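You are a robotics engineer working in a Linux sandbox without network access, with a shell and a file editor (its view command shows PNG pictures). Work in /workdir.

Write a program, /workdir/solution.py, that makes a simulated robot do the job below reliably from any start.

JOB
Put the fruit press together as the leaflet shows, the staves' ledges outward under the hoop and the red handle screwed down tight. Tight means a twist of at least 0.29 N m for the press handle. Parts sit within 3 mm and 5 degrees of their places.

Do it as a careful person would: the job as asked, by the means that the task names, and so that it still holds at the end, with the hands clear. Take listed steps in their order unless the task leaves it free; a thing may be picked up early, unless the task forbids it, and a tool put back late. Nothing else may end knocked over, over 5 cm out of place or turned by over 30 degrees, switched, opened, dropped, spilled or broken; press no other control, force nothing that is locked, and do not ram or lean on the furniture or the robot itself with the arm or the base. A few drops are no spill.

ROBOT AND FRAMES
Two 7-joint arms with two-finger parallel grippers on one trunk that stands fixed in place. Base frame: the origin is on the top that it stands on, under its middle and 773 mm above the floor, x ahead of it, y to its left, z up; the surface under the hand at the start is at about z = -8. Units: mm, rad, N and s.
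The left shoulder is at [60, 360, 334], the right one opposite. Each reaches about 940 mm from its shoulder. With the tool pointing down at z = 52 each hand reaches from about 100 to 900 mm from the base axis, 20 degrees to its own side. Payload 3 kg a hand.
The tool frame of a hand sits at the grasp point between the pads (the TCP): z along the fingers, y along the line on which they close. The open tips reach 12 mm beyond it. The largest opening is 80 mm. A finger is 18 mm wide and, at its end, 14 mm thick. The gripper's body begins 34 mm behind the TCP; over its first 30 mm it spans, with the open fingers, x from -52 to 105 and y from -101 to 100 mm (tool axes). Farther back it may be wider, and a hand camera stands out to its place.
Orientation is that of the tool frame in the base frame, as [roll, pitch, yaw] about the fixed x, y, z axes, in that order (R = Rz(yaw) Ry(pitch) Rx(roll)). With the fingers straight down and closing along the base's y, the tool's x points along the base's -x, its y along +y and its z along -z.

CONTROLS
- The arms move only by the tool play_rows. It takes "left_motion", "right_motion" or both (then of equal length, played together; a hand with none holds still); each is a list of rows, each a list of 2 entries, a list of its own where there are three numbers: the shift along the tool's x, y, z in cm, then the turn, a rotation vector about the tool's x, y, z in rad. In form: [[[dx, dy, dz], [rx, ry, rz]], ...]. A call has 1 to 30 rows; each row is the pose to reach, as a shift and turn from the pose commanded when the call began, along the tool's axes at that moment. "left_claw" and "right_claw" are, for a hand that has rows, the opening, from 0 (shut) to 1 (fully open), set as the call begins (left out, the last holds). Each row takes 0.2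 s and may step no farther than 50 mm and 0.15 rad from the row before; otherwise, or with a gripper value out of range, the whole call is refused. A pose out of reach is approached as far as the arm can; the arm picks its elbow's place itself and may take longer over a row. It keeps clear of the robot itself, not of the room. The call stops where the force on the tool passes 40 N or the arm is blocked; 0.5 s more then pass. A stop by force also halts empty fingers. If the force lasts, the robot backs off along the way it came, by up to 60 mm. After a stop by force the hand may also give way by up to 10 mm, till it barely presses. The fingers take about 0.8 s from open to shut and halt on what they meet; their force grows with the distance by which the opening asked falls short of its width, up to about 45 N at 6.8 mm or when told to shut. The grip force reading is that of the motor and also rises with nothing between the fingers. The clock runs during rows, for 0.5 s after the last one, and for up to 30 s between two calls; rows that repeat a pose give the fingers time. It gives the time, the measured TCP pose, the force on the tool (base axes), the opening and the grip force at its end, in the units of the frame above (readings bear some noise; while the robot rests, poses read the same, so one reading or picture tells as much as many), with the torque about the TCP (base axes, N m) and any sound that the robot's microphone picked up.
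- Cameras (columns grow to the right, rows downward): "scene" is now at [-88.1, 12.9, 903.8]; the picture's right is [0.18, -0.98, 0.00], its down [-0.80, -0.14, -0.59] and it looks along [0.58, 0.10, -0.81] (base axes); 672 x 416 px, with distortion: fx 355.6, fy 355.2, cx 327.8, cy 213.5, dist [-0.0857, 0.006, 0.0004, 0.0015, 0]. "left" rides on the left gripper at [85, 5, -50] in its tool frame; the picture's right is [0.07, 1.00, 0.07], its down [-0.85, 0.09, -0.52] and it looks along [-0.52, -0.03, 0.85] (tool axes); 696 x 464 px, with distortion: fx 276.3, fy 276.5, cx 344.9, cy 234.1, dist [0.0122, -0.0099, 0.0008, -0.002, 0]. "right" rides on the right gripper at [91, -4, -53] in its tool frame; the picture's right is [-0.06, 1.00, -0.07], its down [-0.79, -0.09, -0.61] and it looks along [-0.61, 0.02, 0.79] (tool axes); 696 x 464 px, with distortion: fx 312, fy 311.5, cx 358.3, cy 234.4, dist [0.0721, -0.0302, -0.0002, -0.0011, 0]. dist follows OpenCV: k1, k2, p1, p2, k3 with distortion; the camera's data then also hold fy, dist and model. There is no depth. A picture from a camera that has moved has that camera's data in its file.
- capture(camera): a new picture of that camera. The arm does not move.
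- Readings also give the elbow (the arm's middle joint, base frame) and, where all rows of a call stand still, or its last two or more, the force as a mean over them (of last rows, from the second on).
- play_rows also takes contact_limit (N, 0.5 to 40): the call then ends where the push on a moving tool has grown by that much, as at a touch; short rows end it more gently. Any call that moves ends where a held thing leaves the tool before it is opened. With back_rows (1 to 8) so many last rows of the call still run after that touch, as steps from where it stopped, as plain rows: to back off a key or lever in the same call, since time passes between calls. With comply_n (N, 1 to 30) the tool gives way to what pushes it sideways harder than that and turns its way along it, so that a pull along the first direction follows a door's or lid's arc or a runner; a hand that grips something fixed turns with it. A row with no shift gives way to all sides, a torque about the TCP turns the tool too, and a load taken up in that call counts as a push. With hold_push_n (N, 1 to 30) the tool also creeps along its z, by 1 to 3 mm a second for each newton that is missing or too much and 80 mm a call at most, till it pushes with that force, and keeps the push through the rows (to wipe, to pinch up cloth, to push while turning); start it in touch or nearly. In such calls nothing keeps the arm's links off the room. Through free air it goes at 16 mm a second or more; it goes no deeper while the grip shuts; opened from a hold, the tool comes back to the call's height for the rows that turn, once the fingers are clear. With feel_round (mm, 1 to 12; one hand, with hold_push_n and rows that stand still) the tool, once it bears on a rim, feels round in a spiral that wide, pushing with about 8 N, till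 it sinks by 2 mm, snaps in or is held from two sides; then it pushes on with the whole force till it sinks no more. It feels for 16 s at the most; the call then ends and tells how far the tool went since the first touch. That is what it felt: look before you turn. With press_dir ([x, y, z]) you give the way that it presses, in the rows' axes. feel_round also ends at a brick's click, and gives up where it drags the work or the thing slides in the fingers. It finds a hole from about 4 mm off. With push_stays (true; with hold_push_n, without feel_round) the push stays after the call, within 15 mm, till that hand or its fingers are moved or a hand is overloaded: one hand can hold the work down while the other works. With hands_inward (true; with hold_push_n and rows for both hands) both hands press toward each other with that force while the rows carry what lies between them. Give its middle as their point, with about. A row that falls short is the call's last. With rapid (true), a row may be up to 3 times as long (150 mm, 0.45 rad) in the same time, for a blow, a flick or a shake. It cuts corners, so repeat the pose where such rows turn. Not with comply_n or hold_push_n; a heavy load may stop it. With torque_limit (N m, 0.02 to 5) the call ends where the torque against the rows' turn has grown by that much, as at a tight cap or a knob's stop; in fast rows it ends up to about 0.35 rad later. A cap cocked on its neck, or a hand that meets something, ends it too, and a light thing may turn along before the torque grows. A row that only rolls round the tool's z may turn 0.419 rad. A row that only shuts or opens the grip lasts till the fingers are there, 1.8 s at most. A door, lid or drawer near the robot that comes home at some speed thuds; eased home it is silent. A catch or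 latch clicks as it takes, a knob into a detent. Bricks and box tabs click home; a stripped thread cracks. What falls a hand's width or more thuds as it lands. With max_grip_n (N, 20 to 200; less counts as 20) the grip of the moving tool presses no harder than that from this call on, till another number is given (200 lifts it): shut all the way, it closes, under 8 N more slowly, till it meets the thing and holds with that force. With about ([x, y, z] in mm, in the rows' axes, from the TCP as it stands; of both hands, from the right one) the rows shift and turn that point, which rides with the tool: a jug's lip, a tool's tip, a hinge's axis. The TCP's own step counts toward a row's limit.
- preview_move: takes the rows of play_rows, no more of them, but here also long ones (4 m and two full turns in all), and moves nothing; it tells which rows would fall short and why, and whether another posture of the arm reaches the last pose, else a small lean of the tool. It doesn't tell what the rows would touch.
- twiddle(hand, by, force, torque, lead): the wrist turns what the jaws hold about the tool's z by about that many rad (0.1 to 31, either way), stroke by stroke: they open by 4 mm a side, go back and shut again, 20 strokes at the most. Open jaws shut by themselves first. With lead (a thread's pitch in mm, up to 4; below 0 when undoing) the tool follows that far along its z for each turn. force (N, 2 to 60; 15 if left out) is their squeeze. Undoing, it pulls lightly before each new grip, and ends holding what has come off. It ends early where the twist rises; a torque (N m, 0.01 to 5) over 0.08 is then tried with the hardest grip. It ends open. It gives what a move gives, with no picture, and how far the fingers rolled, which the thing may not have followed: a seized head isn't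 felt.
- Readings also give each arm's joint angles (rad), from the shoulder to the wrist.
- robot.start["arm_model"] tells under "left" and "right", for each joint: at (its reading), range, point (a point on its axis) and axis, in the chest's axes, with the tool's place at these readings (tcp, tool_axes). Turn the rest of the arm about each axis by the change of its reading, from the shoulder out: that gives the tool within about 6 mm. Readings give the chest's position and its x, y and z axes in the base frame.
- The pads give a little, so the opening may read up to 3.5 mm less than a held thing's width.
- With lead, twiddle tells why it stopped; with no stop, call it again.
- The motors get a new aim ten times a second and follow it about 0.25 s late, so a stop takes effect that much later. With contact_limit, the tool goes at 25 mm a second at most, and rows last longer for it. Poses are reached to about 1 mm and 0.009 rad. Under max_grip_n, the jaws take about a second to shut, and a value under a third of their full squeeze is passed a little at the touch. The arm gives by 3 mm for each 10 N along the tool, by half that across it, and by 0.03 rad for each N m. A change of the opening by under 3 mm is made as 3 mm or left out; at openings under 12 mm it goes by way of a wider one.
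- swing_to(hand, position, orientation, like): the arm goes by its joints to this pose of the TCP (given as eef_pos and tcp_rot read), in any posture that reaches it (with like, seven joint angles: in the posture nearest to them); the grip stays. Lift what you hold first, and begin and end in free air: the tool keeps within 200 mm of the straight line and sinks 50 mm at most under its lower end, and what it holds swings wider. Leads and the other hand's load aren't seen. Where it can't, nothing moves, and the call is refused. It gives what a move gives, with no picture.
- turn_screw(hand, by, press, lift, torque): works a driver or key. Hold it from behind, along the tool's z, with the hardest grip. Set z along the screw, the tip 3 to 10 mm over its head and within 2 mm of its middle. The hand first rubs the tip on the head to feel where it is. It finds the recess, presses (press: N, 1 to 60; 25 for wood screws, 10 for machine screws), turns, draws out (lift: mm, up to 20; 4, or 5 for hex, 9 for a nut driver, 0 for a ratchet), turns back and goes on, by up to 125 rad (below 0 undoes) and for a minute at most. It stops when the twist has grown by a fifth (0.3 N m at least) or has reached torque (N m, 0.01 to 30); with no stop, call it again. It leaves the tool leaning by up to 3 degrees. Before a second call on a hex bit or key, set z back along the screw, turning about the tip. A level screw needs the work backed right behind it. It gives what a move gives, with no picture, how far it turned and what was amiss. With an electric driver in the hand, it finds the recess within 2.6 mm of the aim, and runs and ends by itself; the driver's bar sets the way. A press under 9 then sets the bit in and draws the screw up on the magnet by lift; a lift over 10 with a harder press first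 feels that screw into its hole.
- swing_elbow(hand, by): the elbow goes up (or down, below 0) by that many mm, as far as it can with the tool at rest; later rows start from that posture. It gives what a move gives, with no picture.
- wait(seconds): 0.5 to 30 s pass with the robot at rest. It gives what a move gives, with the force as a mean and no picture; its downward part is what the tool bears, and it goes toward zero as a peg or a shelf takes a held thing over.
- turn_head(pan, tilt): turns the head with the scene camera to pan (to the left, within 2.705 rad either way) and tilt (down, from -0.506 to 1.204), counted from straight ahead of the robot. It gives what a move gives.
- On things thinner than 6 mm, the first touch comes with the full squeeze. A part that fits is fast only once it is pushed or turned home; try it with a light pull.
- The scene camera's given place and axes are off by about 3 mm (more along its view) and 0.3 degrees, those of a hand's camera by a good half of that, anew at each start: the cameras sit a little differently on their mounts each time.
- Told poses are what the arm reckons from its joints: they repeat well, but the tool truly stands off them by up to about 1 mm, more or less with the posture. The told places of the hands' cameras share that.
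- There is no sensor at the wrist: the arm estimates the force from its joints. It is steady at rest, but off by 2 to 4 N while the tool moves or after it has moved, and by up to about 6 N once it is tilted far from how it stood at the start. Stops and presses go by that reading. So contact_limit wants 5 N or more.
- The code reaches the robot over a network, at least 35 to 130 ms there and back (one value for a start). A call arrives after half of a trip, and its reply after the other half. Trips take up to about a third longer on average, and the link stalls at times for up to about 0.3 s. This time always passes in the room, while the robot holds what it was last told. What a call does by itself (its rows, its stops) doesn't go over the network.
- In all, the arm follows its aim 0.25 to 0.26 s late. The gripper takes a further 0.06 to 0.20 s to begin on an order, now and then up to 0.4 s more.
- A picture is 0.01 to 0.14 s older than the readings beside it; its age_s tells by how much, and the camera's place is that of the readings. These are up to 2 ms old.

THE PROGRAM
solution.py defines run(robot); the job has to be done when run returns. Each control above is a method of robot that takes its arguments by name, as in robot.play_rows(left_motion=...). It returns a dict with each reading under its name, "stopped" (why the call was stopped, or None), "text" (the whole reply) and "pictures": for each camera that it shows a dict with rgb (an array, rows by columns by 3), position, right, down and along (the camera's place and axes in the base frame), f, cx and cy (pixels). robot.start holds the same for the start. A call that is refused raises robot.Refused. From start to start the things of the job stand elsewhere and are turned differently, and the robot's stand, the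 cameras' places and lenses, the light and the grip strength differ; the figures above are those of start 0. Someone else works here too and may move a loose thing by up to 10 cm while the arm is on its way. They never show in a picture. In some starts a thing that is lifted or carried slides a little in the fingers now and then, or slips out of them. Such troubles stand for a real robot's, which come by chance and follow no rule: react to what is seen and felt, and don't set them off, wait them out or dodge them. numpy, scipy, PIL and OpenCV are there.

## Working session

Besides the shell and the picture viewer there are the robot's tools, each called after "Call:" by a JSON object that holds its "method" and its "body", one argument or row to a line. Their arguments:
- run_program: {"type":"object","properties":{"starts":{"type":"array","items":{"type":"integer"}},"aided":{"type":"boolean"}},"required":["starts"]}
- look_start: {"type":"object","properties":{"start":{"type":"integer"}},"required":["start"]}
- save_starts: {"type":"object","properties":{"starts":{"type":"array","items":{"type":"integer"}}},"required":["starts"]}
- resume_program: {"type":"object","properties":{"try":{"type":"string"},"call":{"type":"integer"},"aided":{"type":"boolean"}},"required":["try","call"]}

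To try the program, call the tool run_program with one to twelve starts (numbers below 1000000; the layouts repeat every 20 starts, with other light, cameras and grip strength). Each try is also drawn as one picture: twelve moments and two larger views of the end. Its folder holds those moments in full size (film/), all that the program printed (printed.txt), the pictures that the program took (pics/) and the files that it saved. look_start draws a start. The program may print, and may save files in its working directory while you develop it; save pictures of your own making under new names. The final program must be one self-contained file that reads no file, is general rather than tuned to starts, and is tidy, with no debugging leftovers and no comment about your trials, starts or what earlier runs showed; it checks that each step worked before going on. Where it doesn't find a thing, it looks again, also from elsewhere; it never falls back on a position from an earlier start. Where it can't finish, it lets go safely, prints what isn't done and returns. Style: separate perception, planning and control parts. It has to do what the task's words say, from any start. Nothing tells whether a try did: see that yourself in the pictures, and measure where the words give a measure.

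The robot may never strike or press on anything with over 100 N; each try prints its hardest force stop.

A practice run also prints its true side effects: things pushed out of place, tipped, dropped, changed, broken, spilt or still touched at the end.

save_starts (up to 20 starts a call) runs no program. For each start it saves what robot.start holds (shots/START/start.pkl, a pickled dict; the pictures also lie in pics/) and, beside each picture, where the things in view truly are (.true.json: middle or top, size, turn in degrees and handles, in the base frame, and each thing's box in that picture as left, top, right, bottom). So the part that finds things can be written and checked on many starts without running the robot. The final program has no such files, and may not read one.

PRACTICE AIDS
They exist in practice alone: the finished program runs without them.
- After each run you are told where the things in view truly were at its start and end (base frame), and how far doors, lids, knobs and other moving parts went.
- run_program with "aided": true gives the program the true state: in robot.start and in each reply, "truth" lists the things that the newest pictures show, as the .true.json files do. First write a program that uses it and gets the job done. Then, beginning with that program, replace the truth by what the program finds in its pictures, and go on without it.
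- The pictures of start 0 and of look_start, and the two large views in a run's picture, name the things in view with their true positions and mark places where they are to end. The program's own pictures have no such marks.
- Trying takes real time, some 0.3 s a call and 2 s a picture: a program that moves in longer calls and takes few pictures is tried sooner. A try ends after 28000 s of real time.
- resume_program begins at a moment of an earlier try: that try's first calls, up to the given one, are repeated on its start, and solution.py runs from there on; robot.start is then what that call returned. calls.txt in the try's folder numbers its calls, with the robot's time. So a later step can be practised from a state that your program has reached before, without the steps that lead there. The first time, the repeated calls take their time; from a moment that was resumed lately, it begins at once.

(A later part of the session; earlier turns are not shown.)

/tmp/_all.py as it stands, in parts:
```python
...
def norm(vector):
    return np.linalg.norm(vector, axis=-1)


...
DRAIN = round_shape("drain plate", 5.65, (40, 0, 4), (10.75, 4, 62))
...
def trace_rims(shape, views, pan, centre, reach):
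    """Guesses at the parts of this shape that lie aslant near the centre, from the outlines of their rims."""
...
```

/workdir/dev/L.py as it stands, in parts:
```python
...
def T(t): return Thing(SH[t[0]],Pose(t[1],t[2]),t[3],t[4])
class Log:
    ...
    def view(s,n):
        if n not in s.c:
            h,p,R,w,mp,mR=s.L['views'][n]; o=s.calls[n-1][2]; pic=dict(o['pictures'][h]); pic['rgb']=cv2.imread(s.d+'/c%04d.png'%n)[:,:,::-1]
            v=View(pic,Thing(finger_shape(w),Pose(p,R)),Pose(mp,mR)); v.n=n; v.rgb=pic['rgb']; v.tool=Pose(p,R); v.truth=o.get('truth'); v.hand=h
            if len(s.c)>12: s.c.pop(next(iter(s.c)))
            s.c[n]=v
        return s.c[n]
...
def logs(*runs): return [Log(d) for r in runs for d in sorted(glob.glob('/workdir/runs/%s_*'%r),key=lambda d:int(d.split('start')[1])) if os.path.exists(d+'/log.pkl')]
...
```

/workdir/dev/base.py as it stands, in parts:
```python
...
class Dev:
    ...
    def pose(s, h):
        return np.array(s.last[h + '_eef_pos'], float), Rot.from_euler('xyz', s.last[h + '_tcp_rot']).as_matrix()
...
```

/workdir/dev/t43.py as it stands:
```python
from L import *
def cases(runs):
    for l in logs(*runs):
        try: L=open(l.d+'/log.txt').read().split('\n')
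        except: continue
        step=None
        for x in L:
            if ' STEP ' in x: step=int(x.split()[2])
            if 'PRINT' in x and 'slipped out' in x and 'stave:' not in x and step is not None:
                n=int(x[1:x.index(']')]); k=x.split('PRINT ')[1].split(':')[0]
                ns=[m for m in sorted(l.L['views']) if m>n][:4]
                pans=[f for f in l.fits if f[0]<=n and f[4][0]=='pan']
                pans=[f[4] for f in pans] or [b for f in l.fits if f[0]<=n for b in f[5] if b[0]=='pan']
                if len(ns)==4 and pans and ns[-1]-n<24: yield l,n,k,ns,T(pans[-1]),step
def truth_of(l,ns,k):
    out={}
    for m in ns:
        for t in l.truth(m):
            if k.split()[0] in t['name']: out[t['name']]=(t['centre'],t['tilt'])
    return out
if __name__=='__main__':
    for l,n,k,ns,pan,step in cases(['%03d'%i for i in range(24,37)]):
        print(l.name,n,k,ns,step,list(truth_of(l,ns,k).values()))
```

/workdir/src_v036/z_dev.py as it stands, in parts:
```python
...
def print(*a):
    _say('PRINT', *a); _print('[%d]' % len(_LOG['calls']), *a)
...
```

Call:
{"method": "run_program", "body": {
  "starts": [101,102,103,107,108,120,121,122,123,124,125,127],
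  "aided": true
}}

```text
start 101: the program ran to its end; ended at 1464 s after 708 calls; force stops 0; side effects: none; picture: runs/037_start101/film.png
truly, at the start (base frame, mm): fruit press pan middle [584.0, -1.0, 70.0], turned 115.0 degrees; press drain plate middle [672.0, 335.0, 30.0], turned -50.0 degrees; press stave middle [482.0, -367.0, 44.0], turned 77.0 degrees; press stave middle [449.0, -278.0, 44.0], turned 94.0 degrees; press stave middle [448.0, -202.0, 44.0], turned 84.0 degrees; press stave middle [516.0, -375.0, 44.0], turned 95.0 degrees; press stave middle [514.0, -300.0, 44.0], turned 85.0 degrees; press stave middle [544.0, -215.0, 44.0], turned 87.0 degrees; press stave middle [597.0, -367.0, 44.0], turned 74.0 degrees; press stave middle [590.0, -300.0, 44.0], turned 86.0 degrees; press stave middle [620.0, -218.0, 44.0], turned 87.0 degrees; press stave middle [676.0, -298.0, 44.0], turned 94.0 degrees; press hoop middle [520.0, 347.0, 8.0], turned 111.0 degrees; pressing plate middle [581.0, 223.0, 15.0], turned -76.0 degrees; round press block middle [741.0, 242.0, 8.0], turned 148.0 degrees; round press block middle [769.0, 462.0, 0.0], turned -78.0 degrees
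truly, at the end (base frame, mm): fruit press pan middle [584.0, -1.0, 70.0], turned 115.0 degrees; press drain plate middle [623.0, 166.0, 20.0], turned -4.0 degrees; press stave middle [617.0, 32.0, 48.0], turned 133.0 degrees; press stave middle [558.0, 43.0, 49.0], turned -156.0 degrees; press stave middle [589.0, 47.0, 48.0], turned 169.0 degrees; press stave middle [631.0, 3.0, 48.0], turned 97.0 degrees; press stave middle [624.0, -29.0, 48.0], turned 61.0 degrees; press stave middle [601.0, -51.0, 48.0], turned 25.0 degrees; press stave middle [541.0, -39.0, 48.0], turned -47.0 degrees; press stave middle [569.0, -55.0, 48.0], turned -11.0 degrees; press stave middle [528.0, -10.0, 48.0], turned -84.0 degrees; press stave middle [534.0, 21.0, 49.0], turned -119.0 degrees; press hoop middle [580.0, -4.0, 70.0], turned 114.0 degrees; pressing plate middle [579.0, -4.0, 36.0], turned -72.0 degrees; round press block middle [741.0, 242.0, 8.0], turned 148.0 degrees; round press block middle [769.0, 462.0, 0.0], turned -78.0 degrees
[32] drain plate: it slipped out of the fingers
[301] stave: it slipped out of the fingers
[532] pressing plate: the hand cannot get at it
[704] Stopped: the pressing plate is not to be found. Not done: pressing plate, block, block, washer, handle
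last step 12 calls 708 real 1714

start 102: the program ran to its end; ended at 1513 s after 727 calls; force stops 0; side effects: none; picture: runs/037_start102/film.png
truly, at the start (base frame, mm): fruit press pan middle [471.0, -31.0, 74.0], turned 104.0 degrees; press drain plate middle [534.0, 298.0, 36.0], turned -123.0 degrees; press stave middle [327.0, -411.0, 48.0], turned 89.0 degrees; press stave middle [341.0, -339.0, 48.0], turned 103.0 degrees; press stave middle [367.0, -247.0, 48.0], turned 84.0 degrees; press stave middle [444.0, -403.0, 48.0], turned 104.0 degrees; press stave middle [433.0, -334.0, 48.0], turned 84.0 degrees; press stave middle [459.0, -248.0, 48.0], turned 81.0 degrees; press stave middle [480.0, -426.0, 48.0], turned 73.0 degrees; press stave middle [485.0, -340.0, 48.0], turned 73.0 degrees; press stave middle [517.0, -263.0, 48.0], turned 84.0 degrees; press stave middle [558.0, -349.0, 48.0], turned 68.0 degrees; press hoop middle [387.0, 367.0, 12.0], turned 89.0 degrees; pressing plate middle [500.0, 206.0, 21.0], turned -131.0 degrees; round press block middle [637.0, 141.0, 13.0], turned -153.0 degrees; round press block middle [657.0, 225.0, 13.0], turned 62.0 degrees
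truly, at the end (base frame, mm): fruit press pan middle [472.0, -31.0, 74.0], turned 104.0 degrees; press drain plate middle [466.0, -33.0, 40.0], turned -96.0 degrees; press stave middle [509.0, -5.0, 53.0], turned 122.0 degrees; press stave middle [517.0, -36.0, 53.0], turned 86.0 degrees; press stave middle [505.0, -66.0, 53.0], turned 51.0 degrees; press stave middle [447.0, -81.0, 53.0], turned -22.0 degrees; press stave middle [479.0, -82.0, 53.0], turned 15.0 degrees; press stave middle [454.0, 15.0, 53.0], turned -166.0 degrees; press stave middle [423.0, -60.0, 53.0], turned -58.0 degrees; press stave middle [415.0, -30.0, 53.0], turned -94.0 degrees; press stave middle [426.0, 0.0, 53.0], turned -130.0 degrees; press stave middle [485.0, 15.0, 53.0], turned 158.0 degrees; press hoop middle [466.0, -33.0, 74.0], turned 104.0 degrees; pressing plate middle [466.0, -34.0, 83.0], turned -128.0 degrees; round press block middle [466.0, -33.0, 117.0], turned -149.0 degrees; round press block middle [466.0, -34.0, 104.0], turned 66.0 degrees
[32] drain plate: it slipped out of the fingers
[140] stave: it slipped out of the fingers
[220] stave: it slipped out of the fingers
[389] stave: its top is not seen to stick out of the fingers
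twist [0.84, 0.77]
[723] The press is together and its handle is tight.
last step 16 calls 727 real 2306

start 103: the program ran to its end; ended at 1065 s after 596 calls; force stops 0; side effects: none; picture: runs/037_start103/film.png
truly, at the start (base frame, mm): fruit press pan middle [509.0, 59.0, 69.0], turned 86.0 degrees; press drain plate middle [580.0, 394.0, 29.0], turned 137.0 degrees; press stave middle [397.0, -326.0, 43.0], turned 83.0 degrees; press stave middle [400.0, -240.0, 43.0], turned 98.0 degrees; press stave middle [435.0, -172.0, 43.0], turned 86.0 degrees; press stave middle [473.0, -341.0, 43.0], turned 92.0 degrees; press stave middle [510.0, -251.0, 43.0], turned 92.0 degrees; press stave middle [481.0, -176.0, 43.0], turned 85.0 degrees; press stave middle [566.0, -334.0, 43.0], turned 88.0 degrees; press stave middle [548.0, -269.0, 43.0], turned 86.0 degrees; press stave middle [588.0, -166.0, 43.0], turned 95.0 degrees; press stave middle [629.0, -256.0, 43.0], turned 88.0 degrees; press hoop middle [376.0, 404.0, 6.0], turned -160.0 degrees; pressing plate middle [467.0, 281.0, 14.0], turned 112.0 degrees; round press block middle [643.0, 248.0, 7.0], turned 90.0 degrees; round press block middle [641.0, 317.0, 7.0], turned 94.0 degrees
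truly, at the end (base frame, mm): fruit press pan middle [510.0, 59.0, 69.0], turned 86.0 degrees; press drain plate middle [504.0, 59.0, 34.0], turned 140.0 degrees; press stave middle [537.0, 99.0, 47.0], turned 140.0 degrees; press stave middle [508.0, 111.0, 47.0], turned 176.0 degrees; press stave middle [554.0, 71.0, 47.0], turned 104.0 degrees; press stave middle [552.0, 40.0, 47.0], turned 68.0 degrees; press stave middle [500.0, 9.0, 47.0], turned -4.0 degrees; press stave middle [531.0, 15.0, 47.0], turned 32.0 degrees; press stave middle [454.0, 47.0, 47.0], turned -76.0 degrees; press stave middle [470.0, 20.0, 47.0], turned -40.0 degrees; press stave middle [456.0, 79.0, 47.0], turned -112.0 degrees; press stave middle [477.0, 103.0, 47.0], turned -148.0 degrees; press hoop middle [504.0, 60.0, 68.0], turned -95.0 degrees; pressing plate middle [504.0, 60.0, 78.0], turned 115.0 degrees; round press block middle [503.0, 58.0, 98.0], turned 93.0 degrees; round press block middle [504.0, 58.0, 112.0], turned 96.0 degrees
[32] drain plate: it slipped out of the fingers
[57] drain plate: it slipped out of the fingers
[76] drain plate: it is not where it was
[315] hoop: it slipped out of the fingers
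twist [0.76, 0.78]
[591] The press is together and its handle is tight.
last step 16 calls 596 real 1728

start 107: the program ran to its end; ended at 1657 s after 740 calls; force stops 0; side effects: press handle on the floor; picture: runs/037_start107/film.png
truly, at the start (base frame, mm): fruit press pan middle [506.0, 39.0, 67.0], turned 98.0 degrees; press drain plate middle [691.0, 427.0, 26.0], turned -170.0 degrees; press stave middle [448.0, -340.0, 41.0], turned 90.0 degrees; press stave middle [414.0, -263.0, 41.0], turned 88.0 degrees; press stave middle [405.0, -186.0, 41.0], turned 74.0 degrees; press stave middle [487.0, -332.0, 41.0], turned 80.0 degrees; press stave middle [488.0, -261.0, 41.0], turned 95.0 degrees; press stave middle [487.0, -182.0, 41.0], turned 109.0 degrees; press stave middle [582.0, -340.0, 41.0], turned 91.0 degrees; press stave middle [595.0, -246.0, 41.0], turned 92.0 degrees; press stave middle [579.0, -182.0, 41.0], turned 91.0 degrees; press stave middle [672.0, -245.0, 41.0], turned 97.0 degrees; press hoop middle [404.0, 389.0, 6.0], turned 153.0 degrees; pressing plate middle [540.0, 266.0, 14.0], turned -115.0 degrees; round press block middle [592.0, 400.0, 6.0], turned 49.0 degrees; round press block middle [633.0, 347.0, 6.0], turned 122.0 degrees
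truly, at the end (base frame, mm): fruit press pan middle [506.0, 39.0, 67.0], turned 98.0 degrees; press drain plate middle [500.0, 38.0, 33.0], turned -170.0 degrees; press stave middle [547.0, 60.0, 46.0], turned 116.0 degrees; press stave middle [551.0, 29.0, 46.0], turned 80.0 degrees; press stave middle [525.0, 82.0, 46.0], turned 152.0 degrees; press stave middle [477.0, -7.0, 46.0], turned -28.0 degrees; press stave middle [508.0, -12.0, 46.0], turned 7.0 degrees; press stave middle [536.0, 1.0, 46.0], turned 44.0 degrees; press stave middle [451.0, 47.0, 46.0], turned -100.0 degrees; press stave middle [466.0, 74.0, 46.0], turned -136.0 degrees; press stave middle [455.0, 16.0, 46.0], turned -64.0 degrees; press stave middle [494.0, 88.0, 46.0], turned -172.0 degrees; press hoop middle [501.0, 38.0, 66.0], turned -82.0 degrees; pressing plate middle [501.0, 39.0, 75.0], turned -111.0 degrees; round press block middle [501.0, 37.0, 109.0], turned 53.0 degrees; round press block middle [500.0, 38.0, 96.0], turned 160.0 degrees
[32] drain plate: it slipped out of the fingers
[387] block: it slipped out of the fingers
[445] handle: it slipped out of the fingers
[464] handle: it lies the other way up
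[476] handle: it slipped out of the fingers
[494] handle: it lies the other way up
[536] handle: it slipped out of the fingers
[569] handle: the hand cannot get at it
[736] Stopped: the handle is not to be found. Not done: handle
last step 16 calls 740 real 2072

start 108: the program ran to its end; ended at 952 s after 543 calls; force stops 0; side effects: none; picture: runs/037_start108/film.png
truly, at the start (base frame, mm): fruit press pan middle [511.0, -54.0, 71.0], turned 96.0 degrees; press drain plate middle [580.0, 367.0, 33.0], turned 103.0 degrees; press stave middle [366.0, -403.0, 46.0], turned 67.0 degrees; press stave middle [390.0, -326.0, 46.0], turned 85.0 degrees; press stave middle [376.0, -234.0, 46.0], turned 68.0 degrees; press stave middle [457.0, -412.0, 46.0], turned 85.0 degrees; press stave middle [465.0, -333.0, 46.0], turned 85.0 degrees; press stave middle [472.0, -254.0, 46.0], turned 85.0 degrees; press stave middle [511.0, -408.0, 46.0], turned 65.0 degrees; press stave middle [559.0, -328.0, 46.0], turned 98.0 degrees; press stave middle [530.0, -258.0, 46.0], turned 85.0 degrees; press stave middle [587.0, -341.0, 46.0], turned 89.0 degrees; press hoop middle [396.0, 316.0, 10.0], turned -173.0 degrees; pressing plate middle [569.0, 167.0, 18.0], turned -9.0 degrees; round press block middle [712.0, 167.0, 10.0], turned -99.0 degrees; round press block middle [686.0, 245.0, 10.0], turned 157.0 degrees
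truly, at the end (base frame, mm): fruit press pan middle [511.0, -54.0, 71.0], turned 96.0 degrees; press drain plate middle [506.0, -54.0, 37.0], turned 106.0 degrees; press stave middle [500.0, -4.0, 50.0], turned -174.0 degrees; press stave middle [552.0, -34.0, 50.0], turned 114.0 degrees; press stave middle [531.0, -10.0, 50.0], turned 150.0 degrees; press stave middle [555.0, -64.0, 50.0], turned 78.0 degrees; press stave middle [540.0, -92.0, 50.0], turned 42.0 degrees; press stave middle [511.0, -105.0, 50.0], turned 6.0 degrees; press stave middle [480.0, -98.0, 50.0], turned -30.0 degrees; press stave middle [455.0, -43.0, 50.0], turned -102.0 degrees; press stave middle [459.0, -75.0, 50.0], turned -66.0 degrees; press stave middle [471.0, -16.0, 50.0], turned -138.0 degrees; press hoop middle [506.0, -54.0, 71.0], turned -83.0 degrees; pressing plate middle [507.0, -54.0, 80.0], turned -5.0 degrees; round press block middle [505.0, -55.0, 100.0], turned -94.0 degrees; round press block middle [505.0, -55.0, 113.0], turned 23.0 degrees
[243] hoop: it slipped out of the fingers
[342] block: it slipped out of the fingers
twist [0.73, 1.01]
[538] The press is together and its handle is tight.
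last step 16 calls 543 real 1557

start 120: the program ran to its end; ended at 987 s after 570 calls; force stops 0; side effects: none; picture: runs/037_start120/film.png
truly, at the start (base frame, mm): fruit press pan middle [571.0, 49.0, 67.0], turned 111.0 degrees; press drain plate middle [552.0, 426.0, 28.0], turned -160.0 degrees; press stave middle [409.0, -303.0, 41.0], turned 84.0 degrees; press stave middle [400.0, -226.0, 41.0], turned 93.0 degrees; press stave middle [399.0, -159.0, 41.0], turned 81.0 degrees; press stave middle [476.0, -318.0, 41.0], turned 88.0 degrees; press stave middle [512.0, -237.0, 41.0], turned 86.0 degrees; press stave middle [468.0, -152.0, 41.0], turned 107.0 degrees; press stave middle [556.0, -312.0, 41.0], turned 102.0 degrees; press stave middle [586.0, -241.0, 41.0], turned 92.0 degrees; press stave middle [551.0, -155.0, 41.0], turned 95.0 degrees; press stave middle [661.0, -226.0, 41.0], turned 101.0 degrees; press hoop middle [376.0, 426.0, 6.0], turned -153.0 degrees; pressing plate middle [527.0, 292.0, 13.0], turned 2.0 degrees; round press block middle [666.0, 306.0, 6.0], turned -122.0 degrees; round press block middle [537.0, 525.0, 3.0], turned -147.0 degrees
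truly, at the end (base frame, mm): fruit press pan middle [571.0, 49.0, 67.0], turned 111.0 degrees; press drain plate middle [565.0, 47.0, 33.0], turned -156.0 degrees; press stave middle [616.0, 49.0, 46.0], turned 92.0 degrees; press stave middle [579.0, 96.0, 46.0], turned 165.0 degrees; press stave middle [605.0, 79.0, 46.0], turned 129.0 degrees; press stave middle [583.0, 0.0, 46.0], turned 21.0 degrees; press stave middle [552.0, -2.0, 46.0], turned -15.0 degrees; press stave middle [608.0, 19.0, 46.0], turned 56.0 degrees; press stave middle [526.0, 15.0, 46.0], turned -51.0 degrees; press stave middle [515.0, 45.0, 46.0], turned -87.0 degrees; press stave middle [547.0, 94.0, 46.0], turned -159.0 degrees; press stave middle [523.0, 75.0, 46.0], turned -123.0 degrees; press hoop middle [565.0, 47.0, 66.0], turned -70.0 degrees; pressing plate middle [565.0, 47.0, 75.0], turned 6.0 degrees; round press block middle [565.0, 47.0, 96.0], turned -119.0 degrees; round press block middle [566.0, 47.0, 109.0], turned -140.0 degrees
[121] stave: it slipped out of the fingers
[397] handle: it slipped out of the fingers
twist [0.74, 0.66]
[565] The press is together and its handle is tight.
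last step 16 calls 570 real 1641

start 121: the program ran to its end; ended at 1041 s after 608 calls; force stops 0; side effects: none; picture: runs/037_start121/film.png
truly, at the start (base frame, mm): fruit press pan middle [584.0, -1.0, 70.0], turned 115.0 degrees; press drain plate middle [672.0, 335.0, 30.0], turned -50.0 degrees; press stave middle [482.0, -367.0, 44.0], turned 77.0 degrees; press stave middle [449.0, -278.0, 44.0], turned 94.0 degrees; press stave middle [448.0, -202.0, 44.0], turned 84.0 degrees; press stave middle [516.0, -375.0, 44.0], turned 95.0 degrees; press stave middle [514.0, -300.0, 44.0], turned 85.0 degrees; press stave middle [544.0, -215.0, 44.0], turned 87.0 degrees; press stave middle [597.0, -366.0, 44.0], turned 74.0 degrees; press stave middle [590.0, -300.0, 44.0], turned 86.0 degrees; press stave middle [620.0, -218.0, 44.0], turned 87.0 degrees; press stave middle [676.0, -298.0, 44.0], turned 94.0 degrees; press hoop middle [520.0, 347.0, 8.0], turned 111.0 degrees; pressing plate middle [581.0, 223.0, 15.0], turned -76.0 degrees; round press block middle [741.0, 242.0, 8.0], turned 148.0 degrees; round press block middle [769.0, 462.0, 0.0], turned -78.0 degrees
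truly, at the end (base frame, mm): fruit press pan middle [584.0, -1.0, 70.0], turned 115.0 degrees; press drain plate middle [579.0, -3.0, 35.0], turned -57.0 degrees; press stave middle [617.0, 31.0, 48.0], turned 133.0 degrees; press stave middle [557.0, 41.0, 49.0], turned -155.0 degrees; press stave middle [589.0, 47.0, 48.0], turned 169.0 degrees; press stave middle [631.0, 2.0, 48.0], turned 96.0 degrees; press stave middle [625.0, -29.0, 48.0], turned 61.0 degrees; press stave middle [601.0, -51.0, 48.0], turned 25.0 degrees; press stave middle [541.0, -39.0, 48.0], turned -47.0 degrees; press stave middle [569.0, -54.0, 48.0], turned -11.0 degrees; press stave middle [528.0, -9.0, 48.0], turned -84.0 degrees; press stave middle [534.0, 22.0, 48.0], turned -119.0 degrees; press hoop middle [579.0, -4.0, 70.0], turned 114.0 degrees; pressing plate middle [579.0, -4.0, 79.0], turned -72.0 degrees; round press block middle [579.0, -4.0, 100.0], turned 152.0 degrees; round press block middle [579.0, -4.0, 113.0], turned -149.0 degrees
[32] drain plate: it slipped out of the fingers
[221] stave: it slipped out of the fingers
[423] block: it is not where it was
twist [0.93, 0.92]
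[603] Stopped: not seen in place at the end: stave. Not done: the last check
last step 16 calls 608 real 1646

start 122: the program ran to its end; ended at 918 s after 557 calls; force stops 0; side effects: none; picture: runs/037_start122/film.png
truly, at the start (base frame, mm): fruit press pan middle [471.0, -31.0, 74.0], turned 104.0 degrees; press drain plate middle [534.0, 298.0, 36.0], turned -123.0 degrees; press stave middle [327.0, -411.0, 48.0], turned 89.0 degrees; press stave middle [341.0, -339.0, 48.0], turned 103.0 degrees; press stave middle [367.0, -247.0, 48.0], turned 84.0 degrees; press stave middle [444.0, -403.0, 48.0], turned 104.0 degrees; press stave middle [433.0, -334.0, 48.0], turned 84.0 degrees; press stave middle [459.0, -248.0, 48.0], turned 81.0 degrees; press stave middle [480.0, -426.0, 48.0], turned 73.0 degrees; press stave middle [485.0, -340.0, 48.0], turned 73.0 degrees; press stave middle [517.0, -263.0, 48.0], turned 84.0 degrees; press stave middle [558.0, -349.0, 48.0], turned 68.0 degrees; press hoop middle [387.0, 367.0, 12.0], turned 89.0 degrees; pressing plate middle [500.0, 206.0, 21.0], turned -131.0 degrees; round press block middle [637.0, 141.0, 13.0], turned -153.0 degrees; round press block middle [657.0, 225.0, 13.0], turned 62.0 degrees
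truly, at the end (base frame, mm): fruit press pan middle [472.0, -31.0, 74.0], turned 104.0 degrees; press drain plate middle [466.0, -33.0, 40.0], turned -119.0 degrees; press stave middle [454.0, 15.0, 53.0], turned -166.0 degrees; press stave middle [486.0, 15.0, 53.0], turned 158.0 degrees; press stave middle [510.0, -5.0, 53.0], turned 122.0 degrees; press stave middle [506.0, -65.0, 53.0], turned 50.0 degrees; press stave middle [517.0, -36.0, 53.0], turned 86.0 degrees; press stave middle [479.0, -82.0, 53.0], turned 14.0 degrees; press stave middle [447.0, -80.0, 53.0], turned -22.0 degrees; press stave middle [423.0, -60.0, 53.0], turned -58.0 degrees; press stave middle [415.0, -29.0, 53.0], turned -95.0 degrees; press stave middle [427.0, 0.0, 53.0], turned -131.0 degrees; press hoop middle [466.0, -33.0, 74.0], turned 104.0 degrees; pressing plate middle [466.0, -33.0, 83.0], turned -129.0 degrees; round press block middle [466.0, -33.0, 117.0], turned -150.0 degrees; round press block middle [466.0, -33.0, 104.0], turned 65.0 degrees
[383] handle: it slipped out of the fingers
[408] handle: it slipped out of the fingers
twist [0.85, 0.89]
[551] The press is together and its handle is tight.
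last step 16 calls 557 real 1514

start 123: the program ran to its end; ended at 593 s after 219 calls; force stops 0; side effects: none; picture: runs/037_start123/film.png
truly, at the start (base frame, mm): fruit press pan middle [509.0, 59.0, 69.0], turned 86.0 degrees; press drain plate middle [580.0, 394.0, 29.0], turned 137.0 degrees; press stave middle [398.0, -326.0, 43.0], turned 83.0 degrees; press stave middle [400.0, -240.0, 43.0], turned 98.0 degrees; press stave middle [435.0, -171.0, 43.0], turned 86.0 degrees; press stave middle [473.0, -340.0, 43.0], turned 92.0 degrees; press stave middle [510.0, -251.0, 43.0], turned 92.0 degrees; press stave middle [481.0, -176.0, 43.0], turned 85.0 degrees; press stave middle [566.0, -333.0, 43.0], turned 88.0 degrees; press stave middle [548.0, -268.0, 43.0], turned 86.0 degrees; press stave middle [588.0, -166.0, 43.0], turned 95.0 degrees; press stave middle [629.0, -256.0, 43.0], turned 88.0 degrees; press hoop middle [376.0, 404.0, 6.0], turned -160.0 degrees; pressing plate middle [467.0, 281.0, 14.0], turned 112.0 degrees; round press block middle [643.0, 248.0, 7.0], turned 90.0 degrees; round press block middle [641.0, 317.0, 7.0], turned 94.0 degrees
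truly, at the end (base frame, mm): fruit press pan middle [509.0, 59.0, 69.0], turned 86.0 degrees; press drain plate middle [515.0, 107.0, 34.0], turned 171.0 degrees; press stave middle [398.0, -326.0, 43.0], turned 83.0 degrees; press stave middle [400.0, -240.0, 43.0], turned 98.0 degrees; press stave middle [435.0, -171.0, 43.0], turned 86.0 degrees; press stave middle [473.0, -340.0, 43.0], turned 92.0 degrees; press stave middle [510.0, -251.0, 43.0], turned 92.0 degrees; press stave middle [481.0, -176.0, 43.0], turned 85.0 degrees; press stave middle [566.0, -333.0, 43.0], turned 88.0 degrees; press stave middle [548.0, -268.0, 43.0], turned 86.0 degrees; press stave middle [588.0, -166.0, 43.0], turned 95.0 degrees; press stave middle [629.0, -256.0, 43.0], turned 88.0 degrees; press hoop middle [376.0, 404.0, 6.0], turned -160.0 degrees; pressing plate middle [467.0, 281.0, 14.0], turned 112.0 degrees; round press block middle [643.0, 248.0, 7.0], turned 90.0 degrees; round press block middle [641.0, 317.0, 7.0], turned 94.0 degrees
[32] drain plate: it slipped out of the fingers
[215] Stopped: the drain plate is not to be found. Not done: drain plate, stave, stave, stave, stave, stave, stave, stave, stave, stave, stave, hoop, pressing plate, block, block, washer, handle
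last step 0 calls 219 real 883

start 124: the program ran to its end; ended at 1436 s after 719 calls; force stops 0; side effects: none; picture: runs/037_start124/film.png
truly, at the start (base frame, mm): fruit press pan middle [585.0, -59.0, 70.0], turned 81.0 degrees; press drain plate middle [631.0, 362.0, 31.0], turned -135.0 degrees; press stave middle [424.0, -409.0, 44.0], turned 98.0 degrees; press stave middle [421.0, -313.0, 44.0], turned 76.0 degrees; press stave middle [456.0, -243.0, 44.0], turned 85.0 degrees; press stave middle [499.0, -400.0, 44.0], turned 94.0 degrees; press stave middle [502.0, -349.0, 44.0], turned 101.0 degrees; press stave middle [554.0, -241.0, 44.0], turned 65.0 degrees; press stave middle [568.0, -407.0, 44.0], turned 75.0 degrees; press stave middle [581.0, -342.0, 44.0], turned 93.0 degrees; press stave middle [624.0, -253.0, 44.0], turned 81.0 degrees; press stave middle [662.0, -324.0, 44.0], turned 81.0 degrees; press hoop middle [469.0, 391.0, 5.0], turned -169.0 degrees; pressing plate middle [612.0, 188.0, 15.0], turned 50.0 degrees; round press block middle [719.0, 190.0, 8.0], turned -77.0 degrees; round press block middle [722.0, 301.0, 8.0], turned 144.0 degrees
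truly, at the end (base frame, mm): fruit press pan middle [585.0, -59.0, 70.0], turned 81.0 degrees; press drain plate middle [579.0, -58.0, 35.0], turned -133.0 degrees; press stave middle [588.0, -8.0, 49.0], turned 171.0 degrees; press stave middle [631.0, -51.0, 49.0], turned 99.0 degrees; press stave middle [626.0, -82.0, 49.0], turned 62.0 degrees; press stave middle [603.0, -104.0, 49.0], turned 26.0 degrees; press stave middle [571.0, -107.0, 49.0], turned -9.0 degrees; press stave middle [543.0, -94.0, 49.0], turned -45.0 degrees; press stave middle [529.0, -66.0, 49.0], turned -81.0 degrees; press stave middle [534.0, -35.0, 49.0], turned -117.0 degrees; press stave middle [617.0, -21.0, 49.0], turned 135.0 degrees; press stave middle [557.0, -12.0, 49.0], turned -153.0 degrees; press hoop middle [580.0, -57.0, 70.0], turned -100.0 degrees; pressing plate middle [580.0, -57.0, 79.0], turned 59.0 degrees; round press block middle [580.0, -59.0, 113.0], turned -74.0 degrees; round press block middle [580.0, -58.0, 99.0], turned 147.0 degrees
[88] stave: it slipped out of the fingers
[241] stave: it slipped out of the fingers
[470] pressing plate: it slipped out of the fingers
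[570] handle: it slipped out of the fingers
twist [0.73, 1.23]
[714] The press is together and its handle is tight.
last step 16 calls 719 real 2149

start 125: the program ran to its end; ended at 1045 s after 573 calls; force stops 0; side effects: none; picture: runs/037_start125/film.png
truly, at the start (base frame, mm): fruit press pan middle [523.0, 70.0, 70.0], turned 105.0 degrees; press drain plate middle [496.0, 453.0, 29.0], turned -22.0 degrees; press stave middle [407.0, -341.0, 43.0], turned 103.0 degrees; press stave middle [394.0, -249.0, 43.0], turned 98.0 degrees; press stave middle [432.0, -151.0, 43.0], turned 80.0 degrees; press stave middle [483.0, -333.0, 43.0], turned 95.0 degrees; press stave middle [476.0, -254.0, 43.0], turned 103.0 degrees; press stave middle [478.0, -158.0, 43.0], turned 94.0 degrees; press stave middle [557.0, -317.0, 43.0], turned 101.0 degrees; press stave middle [559.0, -233.0, 43.0], turned 86.0 degrees; press stave middle [553.0, -164.0, 43.0], turned 77.0 degrees; press stave middle [635.0, -226.0, 43.0], turned 96.0 degrees; press hoop middle [383.0, 383.0, 5.0], turned -69.0 degrees; pressing plate middle [497.0, 307.0, 13.0], turned 70.0 degrees; round press block middle [598.0, 286.0, 5.0], turned -121.0 degrees; round press block middle [593.0, 357.0, 5.0], turned 53.0 degrees
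truly, at the end (base frame, mm): fruit press pan middle [523.0, 70.0, 70.0], turned 105.0 degrees; press drain plate middle [517.0, 67.0, 34.0], turned -18.0 degrees; press stave middle [536.0, 119.0, 48.0], turned 159.0 degrees; press stave middle [503.0, 120.0, 48.0], turned -165.0 degrees; press stave middle [563.0, 97.0, 48.0], turned 123.0 degrees; press stave middle [531.0, 16.0, 48.0], turned 15.0 degrees; press stave middle [571.0, 65.0, 48.0], turned 87.0 degrees; press stave middle [559.0, 34.0, 48.0], turned 51.0 degrees; press stave middle [498.0, 18.0, 48.0], turned -21.0 degrees; press stave middle [463.0, 71.0, 48.0], turned -93.0 degrees; press stave middle [472.0, 39.0, 48.0], turned -57.0 degrees; press stave middle [475.0, 102.0, 48.0], turned -129.0 degrees; press hoop middle [517.0, 69.0, 70.0], turned -75.0 degrees; pressing plate middle [518.0, 68.0, 79.0], turned 74.0 degrees; round press block middle [518.0, 68.0, 115.0], turned 180.0 degrees; round press block middle [518.0, 68.0, 101.0], turned 58.0 degrees
[189] stave: it slipped out of the fingers
[228] stave: it slipped out of the fingers
[352] block: it slipped out of the fingers
[420] handle: it slipped out of the fingers
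twist [0.82, 0.7]
[569] The press is together and its handle is tight.
last step 16 calls 573 real 1646

start 127: the program ran to its end; ended at 1104 s after 590 calls; force stops 0; side effects: none; picture: runs/037_start127/film.png
truly, at the start (base frame, mm): fruit press pan middle [506.0, 38.0, 67.0], turned 98.0 degrees; press drain plate middle [691.0, 427.0, 26.0], turned -170.0 degrees; press stave middle [448.0, -340.0, 41.0], turned 90.0 degrees; press stave middle [414.0, -263.0, 41.0], turned 88.0 degrees; press stave middle [405.0, -186.0, 41.0], turned 74.0 degrees; press stave middle [487.0, -332.0, 41.0], turned 80.0 degrees; press stave middle [487.0, -261.0, 41.0], turned 95.0 degrees; press stave middle [487.0, -182.0, 41.0], turned 109.0 degrees; press stave middle [582.0, -340.0, 41.0], turned 91.0 degrees; press stave middle [595.0, -246.0, 41.0], turned 92.0 degrees; press stave middle [579.0, -182.0, 41.0], turned 91.0 degrees; press stave middle [672.0, -245.0, 41.0], turned 97.0 degrees; press hoop middle [404.0, 389.0, 6.0], turned 153.0 degrees; pressing plate middle [540.0, 266.0, 14.0], turned -115.0 degrees; round press block middle [592.0, 400.0, 6.0], turned 49.0 degrees; round press block middle [633.0, 347.0, 6.0], turned 122.0 degrees
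truly, at the end (base frame, mm): fruit press pan middle [506.0, 38.0, 67.0], turned 98.0 degrees; press drain plate middle [501.0, 37.0, 33.0], turned -151.0 degrees; press stave middle [524.0, 82.0, 46.0], turned 152.0 degrees; press stave middle [535.0, 1.0, 46.0], turned 44.0 degrees; press stave middle [551.0, 29.0, 46.0], turned 79.0 degrees; press stave middle [477.0, -7.0, 46.0], turned -28.0 degrees; press stave middle [547.0, 59.0, 46.0], turned 116.0 degrees; press stave middle [508.0, -13.0, 46.0], turned 8.0 degrees; press stave middle [451.0, 46.0, 46.0], turned -100.0 degrees; press stave middle [466.0, 74.0, 46.0], turned -136.0 degrees; press stave middle [455.0, 15.0, 46.0], turned -65.0 degrees; press stave middle [494.0, 87.0, 46.0], turned -172.0 degrees; press hoop middle [501.0, 38.0, 66.0], turned -82.0 degrees; pressing plate middle [501.0, 38.0, 75.0], turned -111.0 degrees; round press block middle [501.0, 37.0, 109.0], turned 53.0 degrees; round press block middle [501.0, 36.0, 96.0], turned 156.0 degrees
[63] stave: it is not where it was
[146] stave: it slipped out of the fingers
twist [0.93, 0.9]
[586] The press is together and its handle is tight.
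last step 16 calls 590 real 1703
```

```bash
cd /workdir/dev; ./lg 037_101 30 60 170 | grep -v "^\[[0-9]*\] [lr] "; ./lg 037_121 594 604 170| grep -v "^\[[0-9]*\] [lr] " | grep "stave\|PRINT" | awk '{print}' | cut -c1-120; python3 L.py 1.2 3 037_101:36,39:c 037_123:36,39,50,53:c
```

```text
[30] INJECT drain plate [598.7 70.8 222.3]
[32] PRINT drain plate: it slipped out of the fingers
[36] capture left
[39] capture left
[39] fit track_pan pan 0.88 [578.74 -3.72 -6.23] moved [ 0.3 -0.06 0. ] tilt 0.0 yaw 24.7
[39] fit fit_seated drain plate 0.23 [580.16 -4.84 3.62] moved [ 0.11 -0.67 -0.49] tilt 2.6 yaw 24.7
[39] fit fit_seated drain plate 0.40 [579.45 -1.87 22.72] moved [0.91 0.4 2.74] tilt 4.9 yaw 24.7
[42] capture left
[45] capture left
[45] fit track_pan pan 0.88 [578.67 -3.59 -6.23] moved [0.19 0.03 0. ] tilt 0.0 yaw 24.7
[45] fit fit_seated drain plate 0.21 [580.13 -4.41 4.19] moved [ 0.18 -0.43 0.08] tilt 2.4 yaw 24.7
[45] fit fit_seated drain plate 0.42 [579.33 -1.71 22.67] moved [0.55 0.4 2.56] tilt 4.9 yaw 24.7
[52] capture left
[55] capture left
[55] fit track_pan pan 0.88 [578.42 -3.7 -6.23] moved [0.2 0.04 0. ] tilt 0.0 yaw 24.7
[55] fit fit_seated drain plate 0.27 [580.41 -4.97 3.28] moved [ 0.67 -0.78 -0.83] tilt 1.7 yaw 24.7
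[55] fit fit_seated drain plate 0.42 [579.14 -1.8 22.91] moved [0.92 0.33 2.8 ] tilt 5.0 yaw 24.6
[603] fit fit_seated stave 0.57 [535.35 20.28 5.02] moved [ 0.08 -0.12 0.93] tilt 0.4 yaw 150.3
[603] fit fit_seated stave 0.57 [535.46 19.73 5.07] moved [ 0.26 -0.11 -1.02] tilt 0.7 yaw 150.2
[603] fit fit_seated stave 0.69 [529.99 -10.41 6.22] moved [ 0.3 -0.06 0.1 ] tilt 0.7 yaw -173.1
[603] fit fit_seated stave 0.68 [530.23 -9.8 6.19] moved [ 0.56 -0.08 0.03] tilt 0.6 yaw -173.3
[603] fit fit_seated stave 0.56 [542.81 -37.66 5.7 ] moved [0.46 0.12 0.26] tilt 0.2 yaw -137.2
[603] fit fit_seated stave 0.56 [542.88 -37.7 5.72] moved [ 0.71 0.36 -0.36] tilt 0.3 yaw -137.3
[603] fit fit_seated stave 0.65 [569.89 -52.35 5.71] moved [ 0.17 0.21 -0.26] tilt 0.3 yaw -101.7
[603] fit fit_seated stave 0.64 [569.65 -52.51 5.7 ] moved [ 0.47 0.61 -0.39] tilt 0.1 yaw -101.6
[603] fit fit_seated stave 0.78 [599.45 -49.66 6.14] moved [ 0.11 0.06 -0.57] tilt 0.4 yaw -64.9
[603] fit fit_seated stave 0.81 [600.57 -49.39 6.09] moved [ 0. 0.37 -0.16] tilt 0.4 yaw -64.9
[603] fit fit_seated stave 0.59 [621.33 -28.07 6.33] moved [ 0.08 0.15 -0.59] tilt 1.3 yaw -29.4
[603] fit fit_seated stave 0.59 [620.53 -28.53 6.24] moved [ 0.06 0.27 -0.63] tilt 1.8 yaw -29.3
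[603] fit fit_seated stave 0.62 [628.36 1.84 5.88] moved [ 0.18 -0.39 -0.42] tilt 0.2 yaw 6.4
[603] fit fit_seated stave 0.62 [628.62 1.8 5.89] moved [-0.01 -0.11 -0.41] tilt 0.1 yaw 6.4
[603] fit fit_seated stave 0.61 [615.1 29.92 5.98] moved [ 0.05 -0.21 -0.07] tilt 0.2 yaw 42.7
[603] fit fit_seated stave 0.61 [614.89 29.97 5.95] moved [ 0.17 -0.42 -0.58] tilt 0.4 yaw 42.7
[603] fit fit_seated stave 0.64 [589.01 44.93 5.84] moved [ 0.17 0.18 -0.43] tilt 0.1 yaw 78.2
[603] fit fit_seated stave 0.63 [588.81 45.23 5.73] moved [ 0.22 0.35 -0.52] tilt 0.3 yaw 78.2
[603] fit fit_seated stave 0.64 [558.49 40.16 5.92] moved [ 0.33 0.34 -0.41] tilt 2.7 yaw 114.1
[603] fit fit_seated stave 0.66 [558.25 41.84 6.02] moved [-0.16 0.33 -0.07] tilt 3.8 yaw 114.1
[603] PRINT Stopped: not seen in place at the end: stave. Not done: the last check
```

View /workdir/v/a.png

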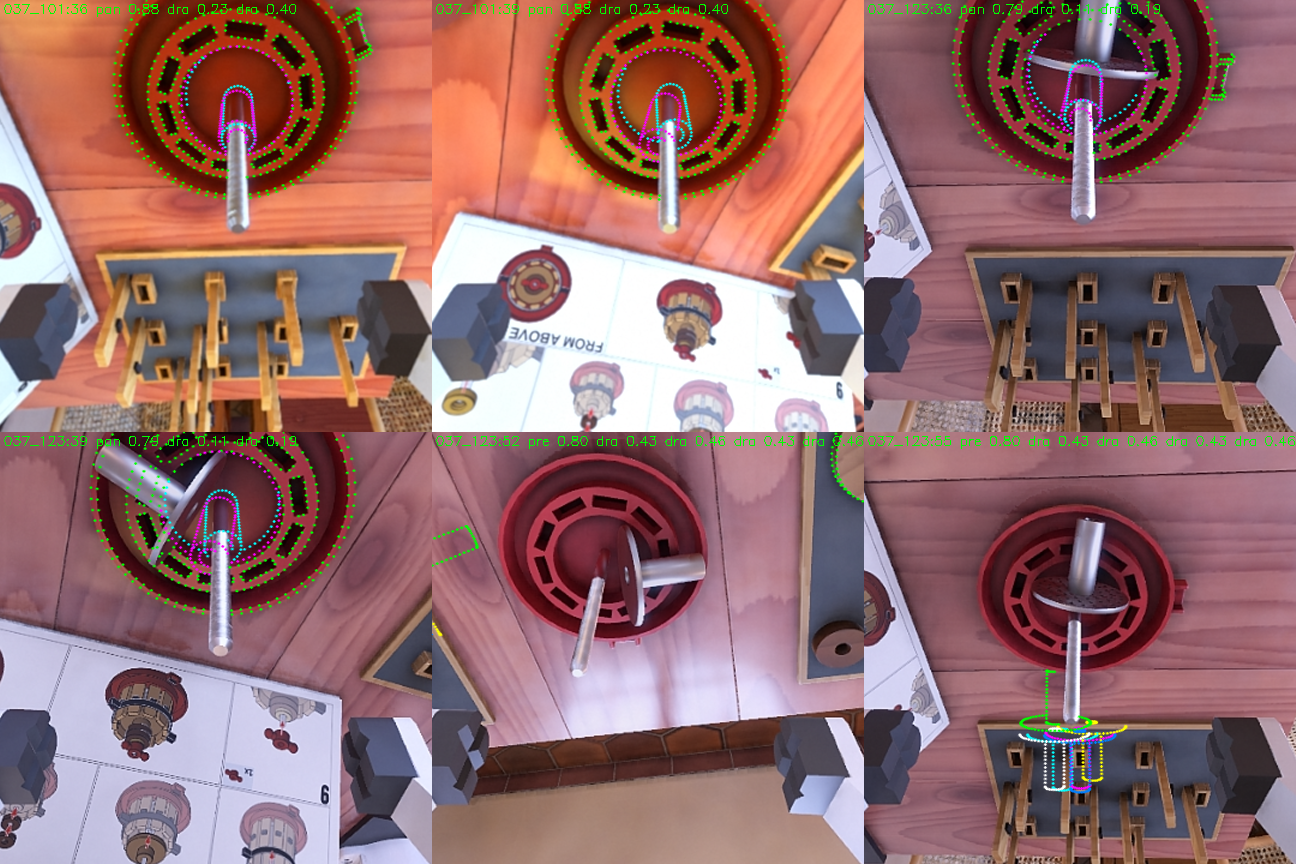

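```bash
cd /workdir/dev; grep "INJECT\|PRINT\|GRIP" ../runs/037_start107/log.txt | tail -16 | cut -c1-150; ./lg 037_107 470 477 150;  ./lg 037_107 529 537 150; python3 - <<'E'
from L import *
import collections
D=collections.defaultdict(list)
for l in logs('033','036','037'):
    F=[f for f in l.fits if f[1]=='fit_seated']
    for a,b in zip(F[::2],F[1::2]):
        if b[4][4]>a[4][4]+.03 and b[4][4]>.3: D[a[4][0]].append('%s:%d %.2f>%.2f dz%.0f'%(l.name,a[0],b[4][4],a[4][4],b[4][1][2]-a[4][1][2]))
for k,v in D.items(): print(k,len(v),sorted(v,key=lambda s:s.split()[1])[:7])
E
```

```text
[385] INJECT block [501.7  36.9 176.7]
[387] PRINT block: it slipped out of the fingers
[405] GRIP left block purpose 0 cost -1.5 w 45.6 open 61.6 depth 11.5 at [ 0.    0.   14.52] lean 0.00
[420] GRIP left washer purpose 0 cost -0.5 w 27.0 open 43.0 depth 5.9 at [ 0.    0.   14.52] lean 0.00
[438] GRIP left handle purpose 0 cost -0.0 w 25.4 open 41.4 depth 9.7 at [ 0.    0.   20.43] lean 0.15
[443] INJECT handle [564.  368.5 182. ]
[445] PRINT handle: it slipped out of the fingers
[464] PRINT handle: it lies the other way up
[471] GRIP left handle purpose 2 cost 32.6 w 60.2 open 76.2 depth 5.8 at [-0.06  3.28  2.14] lean 0.62
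[476] PRINT handle: it slipped out of the fingers
[494] PRINT handle: it lies the other way up
[500] GRIP left handle purpose 2 cost 32.4 w 60.2 open 76.2 depth 5.4 at [-0.03  3.7   1.76] lean 0.65
[530] GRIP left handle purpose 2 cost 18.0 w 60.2 open 76.2 depth 11.1 at [-0.17  3.09  7.57] lean 0.45
[536] PRINT handle: it slipped out of the fingers
[569] PRINT handle: the hand cannot get at it
[736] PRINT Stopped: the handle is not to be found. Not done: handle
[470] l 2 t=864 [482.8 227.0 37.9] [3.14 -0.658 2.072] F [-0.1 2.3 -0.5] Tz 0.26 w 76.0 0.1 q [0.4 0.5 -0.0 2.2 -0.4 1.0 -0.3] 
[471] capture left
[471] fit fit_lying handle 0.72 [473.5 244.68 18.01] moved [-0.17 0.21 -0.03] tilt 180.0 yaw 31.1
[471] fit fit_lying handle 0.79 [473.53 244.74 18.25] moved [ 0.09 -0.07 0.19] tilt 175.6 yaw 29.0
[471] fit look_closely handle 0.75 [473.81 244.51 17.25] moved [ 0.28 -0.23 -1. ] tilt 175.0 yaw 28.8
[471] fit <genexpr> handle 0.75 [473.78 244.5 17.22] moved [ 0.02 0.1 -0.1 ] tilt 174.9 yaw 28.8
[471] fit <genexpr> handle 0.71 [474.51 243.48 0.38] moved [ 0.07 -0.36 0.75] tilt 3.8 yaw 27.9
[471] GRIP left handle purpose 2 cost 32.6 w 60.2 open 76.2 depth 5.8 at [-0.06 3.28 2.14] lean 0.62
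[472] l 2 t=865 [480.4 231.2 32.7] [-3.14 -0.621 2.07] F [-0.5 2.0 0.6] Tz 0.16 w 76.0 0.0 q [0.4 0.5 -0.0 2.2 -0.4 1.0 -0.3] 
[473] l 9 {act_limit: 7} t=868 [474.0 242.4 14.7] [3.142 -0.621 2.07] F [-0.2 1.7 2.5] Tz 0.22 w 76.0 0.0 q [0.4 0.6 -0.0 2.2 -0.5 0.9 -0.3] 
[474] l 1 {left_claw: 0.0} t=870 [473.8 242.6 14.7] [3.141 -0.618 2.07] F [-0.3 2.1 0.4] Tz 0.3 w 60.3 23.8 q [0.4 0.5 -0.0 2.2 -0.5 0.9 -0.3] 
[475] l 8 t=872 [474.0 243.0 171.7] [-3.14 -0.616 2.07] F [-0.7 2.6 -2.1] Tz 0.1 w 60.3 24.1 q [0.4 0.2 0.0 2.3 -0.4 1.2 -0.4] 
[476] l 20 t=876 [476.3 245.9 277.7] [-3.14 -0.509 2.03] F [-1.2 1.2 -1.3] Tz 0.18 w 0.0 17.6 q [0.4 -0.1 0.0 2.3 -0.3 1.4 -0.6] row 8 (left hand): th
[476] PRINT handle: it slipped out of the fingers
[477] l 1 {left_claw: 0.07} t=877 [476.4 245.9 277.8] [-3.142 -0.509 2.03] F [-1.1 1.0 -1.0] Tz 0.19 w 6.1 0.0 q [0.4 -0.1 0.0 2.3 -0.3 1.4 -0.6] 
[529] l 2 t=1044 [526.8 289.9 40.3] [3.141 -0.438 1.569] F [-0.4 2.4 -0.4] Tz 0.26 w 76.0 0.1 q [0.3 0.4 -0.1 2.3 -0.7 0.6 -0.7] 
[530] capture left
[530] fit fit_lying handle 0.66 [526.92 308.95 13.14] moved [0. 0.37 0.42] tilt 89.3 yaw 0.8
[530] fit look_closely handle 0.71 [527.09 308.83 12.81] moved [ 0.16 -0.12 -0.33] tilt 89.0 yaw 0.2
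[530] fit <genexpr> handle 0.71 [527.11 308.83 12.79] moved [-0.31 -0.27 0.14] tilt 89.0 yaw 0.2
[530] fit <genexpr> handle 0.56 [527. 292.08 12.95] moved [-0.06 0.32 0.46] tilt 91.0 yaw 0.2
[530] GRIP left handle purpose 2 cost 18.0 w 60.2 open 76.2 depth 11.1 at [-0.17 3.09 7.57] lean 0.45
[531] l 2 t=1045 [526.8 292.9 34.6] [3.133 -0.448 1.572] F [-0.9 0.6 -0.6] Tz 0.12 w 76.0 0.0 q [0.3 0.5 -0.1 2.3 -0.8 0.6 -0.7] 
[532] l 9 {act_limit: 7} t=1048 [527.3 302.5 14.7] [3.136 -0.449 1.571] F [-0.8 1.7 1.2] Tz 0.04 w 76.0 0.0 q [0.3 0.5 -0.1 2.3 -0.8 0.6 -0.6] 
[533] l 1 {left_claw: 0.0} t=1050 [526.5 302.3 14.8] [3.136 -0.448 1.576] F [0.3 1.5 -1.1] Tz 0.08 w 60.3 24.3 q [0.3 0.5 -0.1 2.3 -0.8 0.6 -0.6] 
[534] l 8 t=1052 [527.2 303.2 170.3] [3.135 -0.449 1.578] F [-0.2 1.9 -2.9] Tz 0.13 w 60.3 24.0 q [0.3 0.1 -0.1 2.4 -0.6 0.8 -0.9] 
[535] l 16 t=1055 [527.1 302.7 277.7] [3.135 -0.454 1.574] F [0.2 0.9 -1.8] Tz 0.13 w 36.5 0.1 q [0.3 -0.1 -0.0 2.3 -0.5 1.1 -1.0] row 6 (left hand): 
[536] l 2 t=1056 [527.2 302.6 277.7] [3.133 -0.452 1.574] F [-0.2 1.0 -1.4] Tz 0.12 w 0.0 18.9 q [0.3 -0.1 -0.0 2.3 -0.5 1.1 -1.0] 
[536] PRINT handle: it slipped out of the fingers
[537] l 1 {left_claw: 0.07} t=1058 [527.2 302.6 277.7] [3.133 -0.452 1.574] F [-0.2 1.1 -1.4] Tz 0.12 w 6.1 0.1 q [0.3 -0.1 -0.0 2.3 -0.5 1.1 -1.0] 
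hoop 39 ['033_88:410 0.56>0.42 dz7', '033_88:416 0.58>0.44 dz11', '037_124:431 0.58>0.54 dz1', '037_124:406 0.59>0.45 dz9', '037_124:412 0.62>0.47 dz10', '036_100:356 0.65>0.60 dz-1', '037_124:447 0.66>0.57 dz1']
handle 25 ['033_87:341 0.46>0.20 dz7', '033_85:385 0.48>0.22 dz7', '033_89:552 0.49>0.28 dz6', '036_109:505 0.55>0.23 dz6', '033_82:377 0.60>0.22 dz7', '036_105:493 0.64>0.25 dz7', '037_102:610 0.64>0.29 dz7']
washer 2 ['036_109:489 0.79>0.73 dz-1', '033_85:367 0.80>0.72 dz-1']
block 7 ['037_122:346 0.52>0.47 dz0', '036_101:675 0.52>0.48 dz0', '036_108:378 0.59>0.41 dz11', '036_108:388 0.60>0.41 dz11', '036_108:398 0.61>0.41 dz12', '037_102:578 0.61>0.57 dz0', '036_108:372 0.66>0.43 dz14']
stave 3 ['037_124:714 0.69>0.61 dz0', '036_101:847 0.70>0.67 dz0', '037_103:591 0.73>0.70 dz0']
drain plate 8 ['037_101:91 0.36>0.24 dz17', '037_101:39 0.40>0.23 dz19', '037_101:81 0.41>0.24 dz18', '037_101:75 0.41>0.25 dz20', '037_101:65 0.41>0.26 dz20', '037_101:45 0.42>0.21 dz18', '037_101:101 0.42>0.26 dz19']
pressing plate 6 ['037_124:499 0.39>0.16 dz15', '037_102:532 0.44>0.24 dz16', '037_122:316 0.44>0.25 dz16', '037_122:322 0.52>0.32 dz13', '037_102:538 0.53>0.29 dz16', '037_124:505 0.63>0.20 dz20']
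```

```bash
cd /workdir/dev; python3 - <<'E'
from t43 import *
from t45 import known
l=Log('037_123'); ns=[m for m in sorted(l.L['views']) if m>45][:4]; print(ns)
pan=T([f for f in l.fits if f[0]<=46 and f[4][0]=='pan'][-1][4]); views=[l.view(m) for m in ns]
o=l.calls[31][2]; centre=np.r_[o['left_eef_pos'][:2],pan.pose.p[2]]
print(truth_of(l,ns,'drain'),pan.pose.p)
import L as LL, lib
fd=lib.first_distinct
def spy(g,p,c):
    print([(k,x.pose.p.round().tolist(),round(np.degrees(x.tilt)),round(x.lowest)) for k,x in enumerate(g) if norm(x.pose.p-(512,85,40))<25 and abs(x.pose.z[2])<.6][:5]); r=fd(g,p,c)
    for x in r: print(x.pose.p.round(),round(np.degrees(x.tilt)))
    return r
lib.first_distinct=spy
g=trace_rims(DRAIN,views,pan,centre,240)
E
```

```text
[49, 52, 55, 58]
{'press drain plate': ([515.0, 107.0, 34.0], 105)} [503.95  60.77  -7.13]
[(141, [511.0, 79.0, 37.0], 105, 0)]
[517. -97.  29.] 129
[ 489. -111.   21.] 130
[ 501. -122.    9.] 49
[ 510. -114.    8.] 129
[534. -89.  39.] 51
[608. -97.  33.] 51
[ 497. -104.   28.] 130
[451. 225.  15.] 70
[ 473. -106.   26.] 50
[ 464. -106.   17.] 50
```

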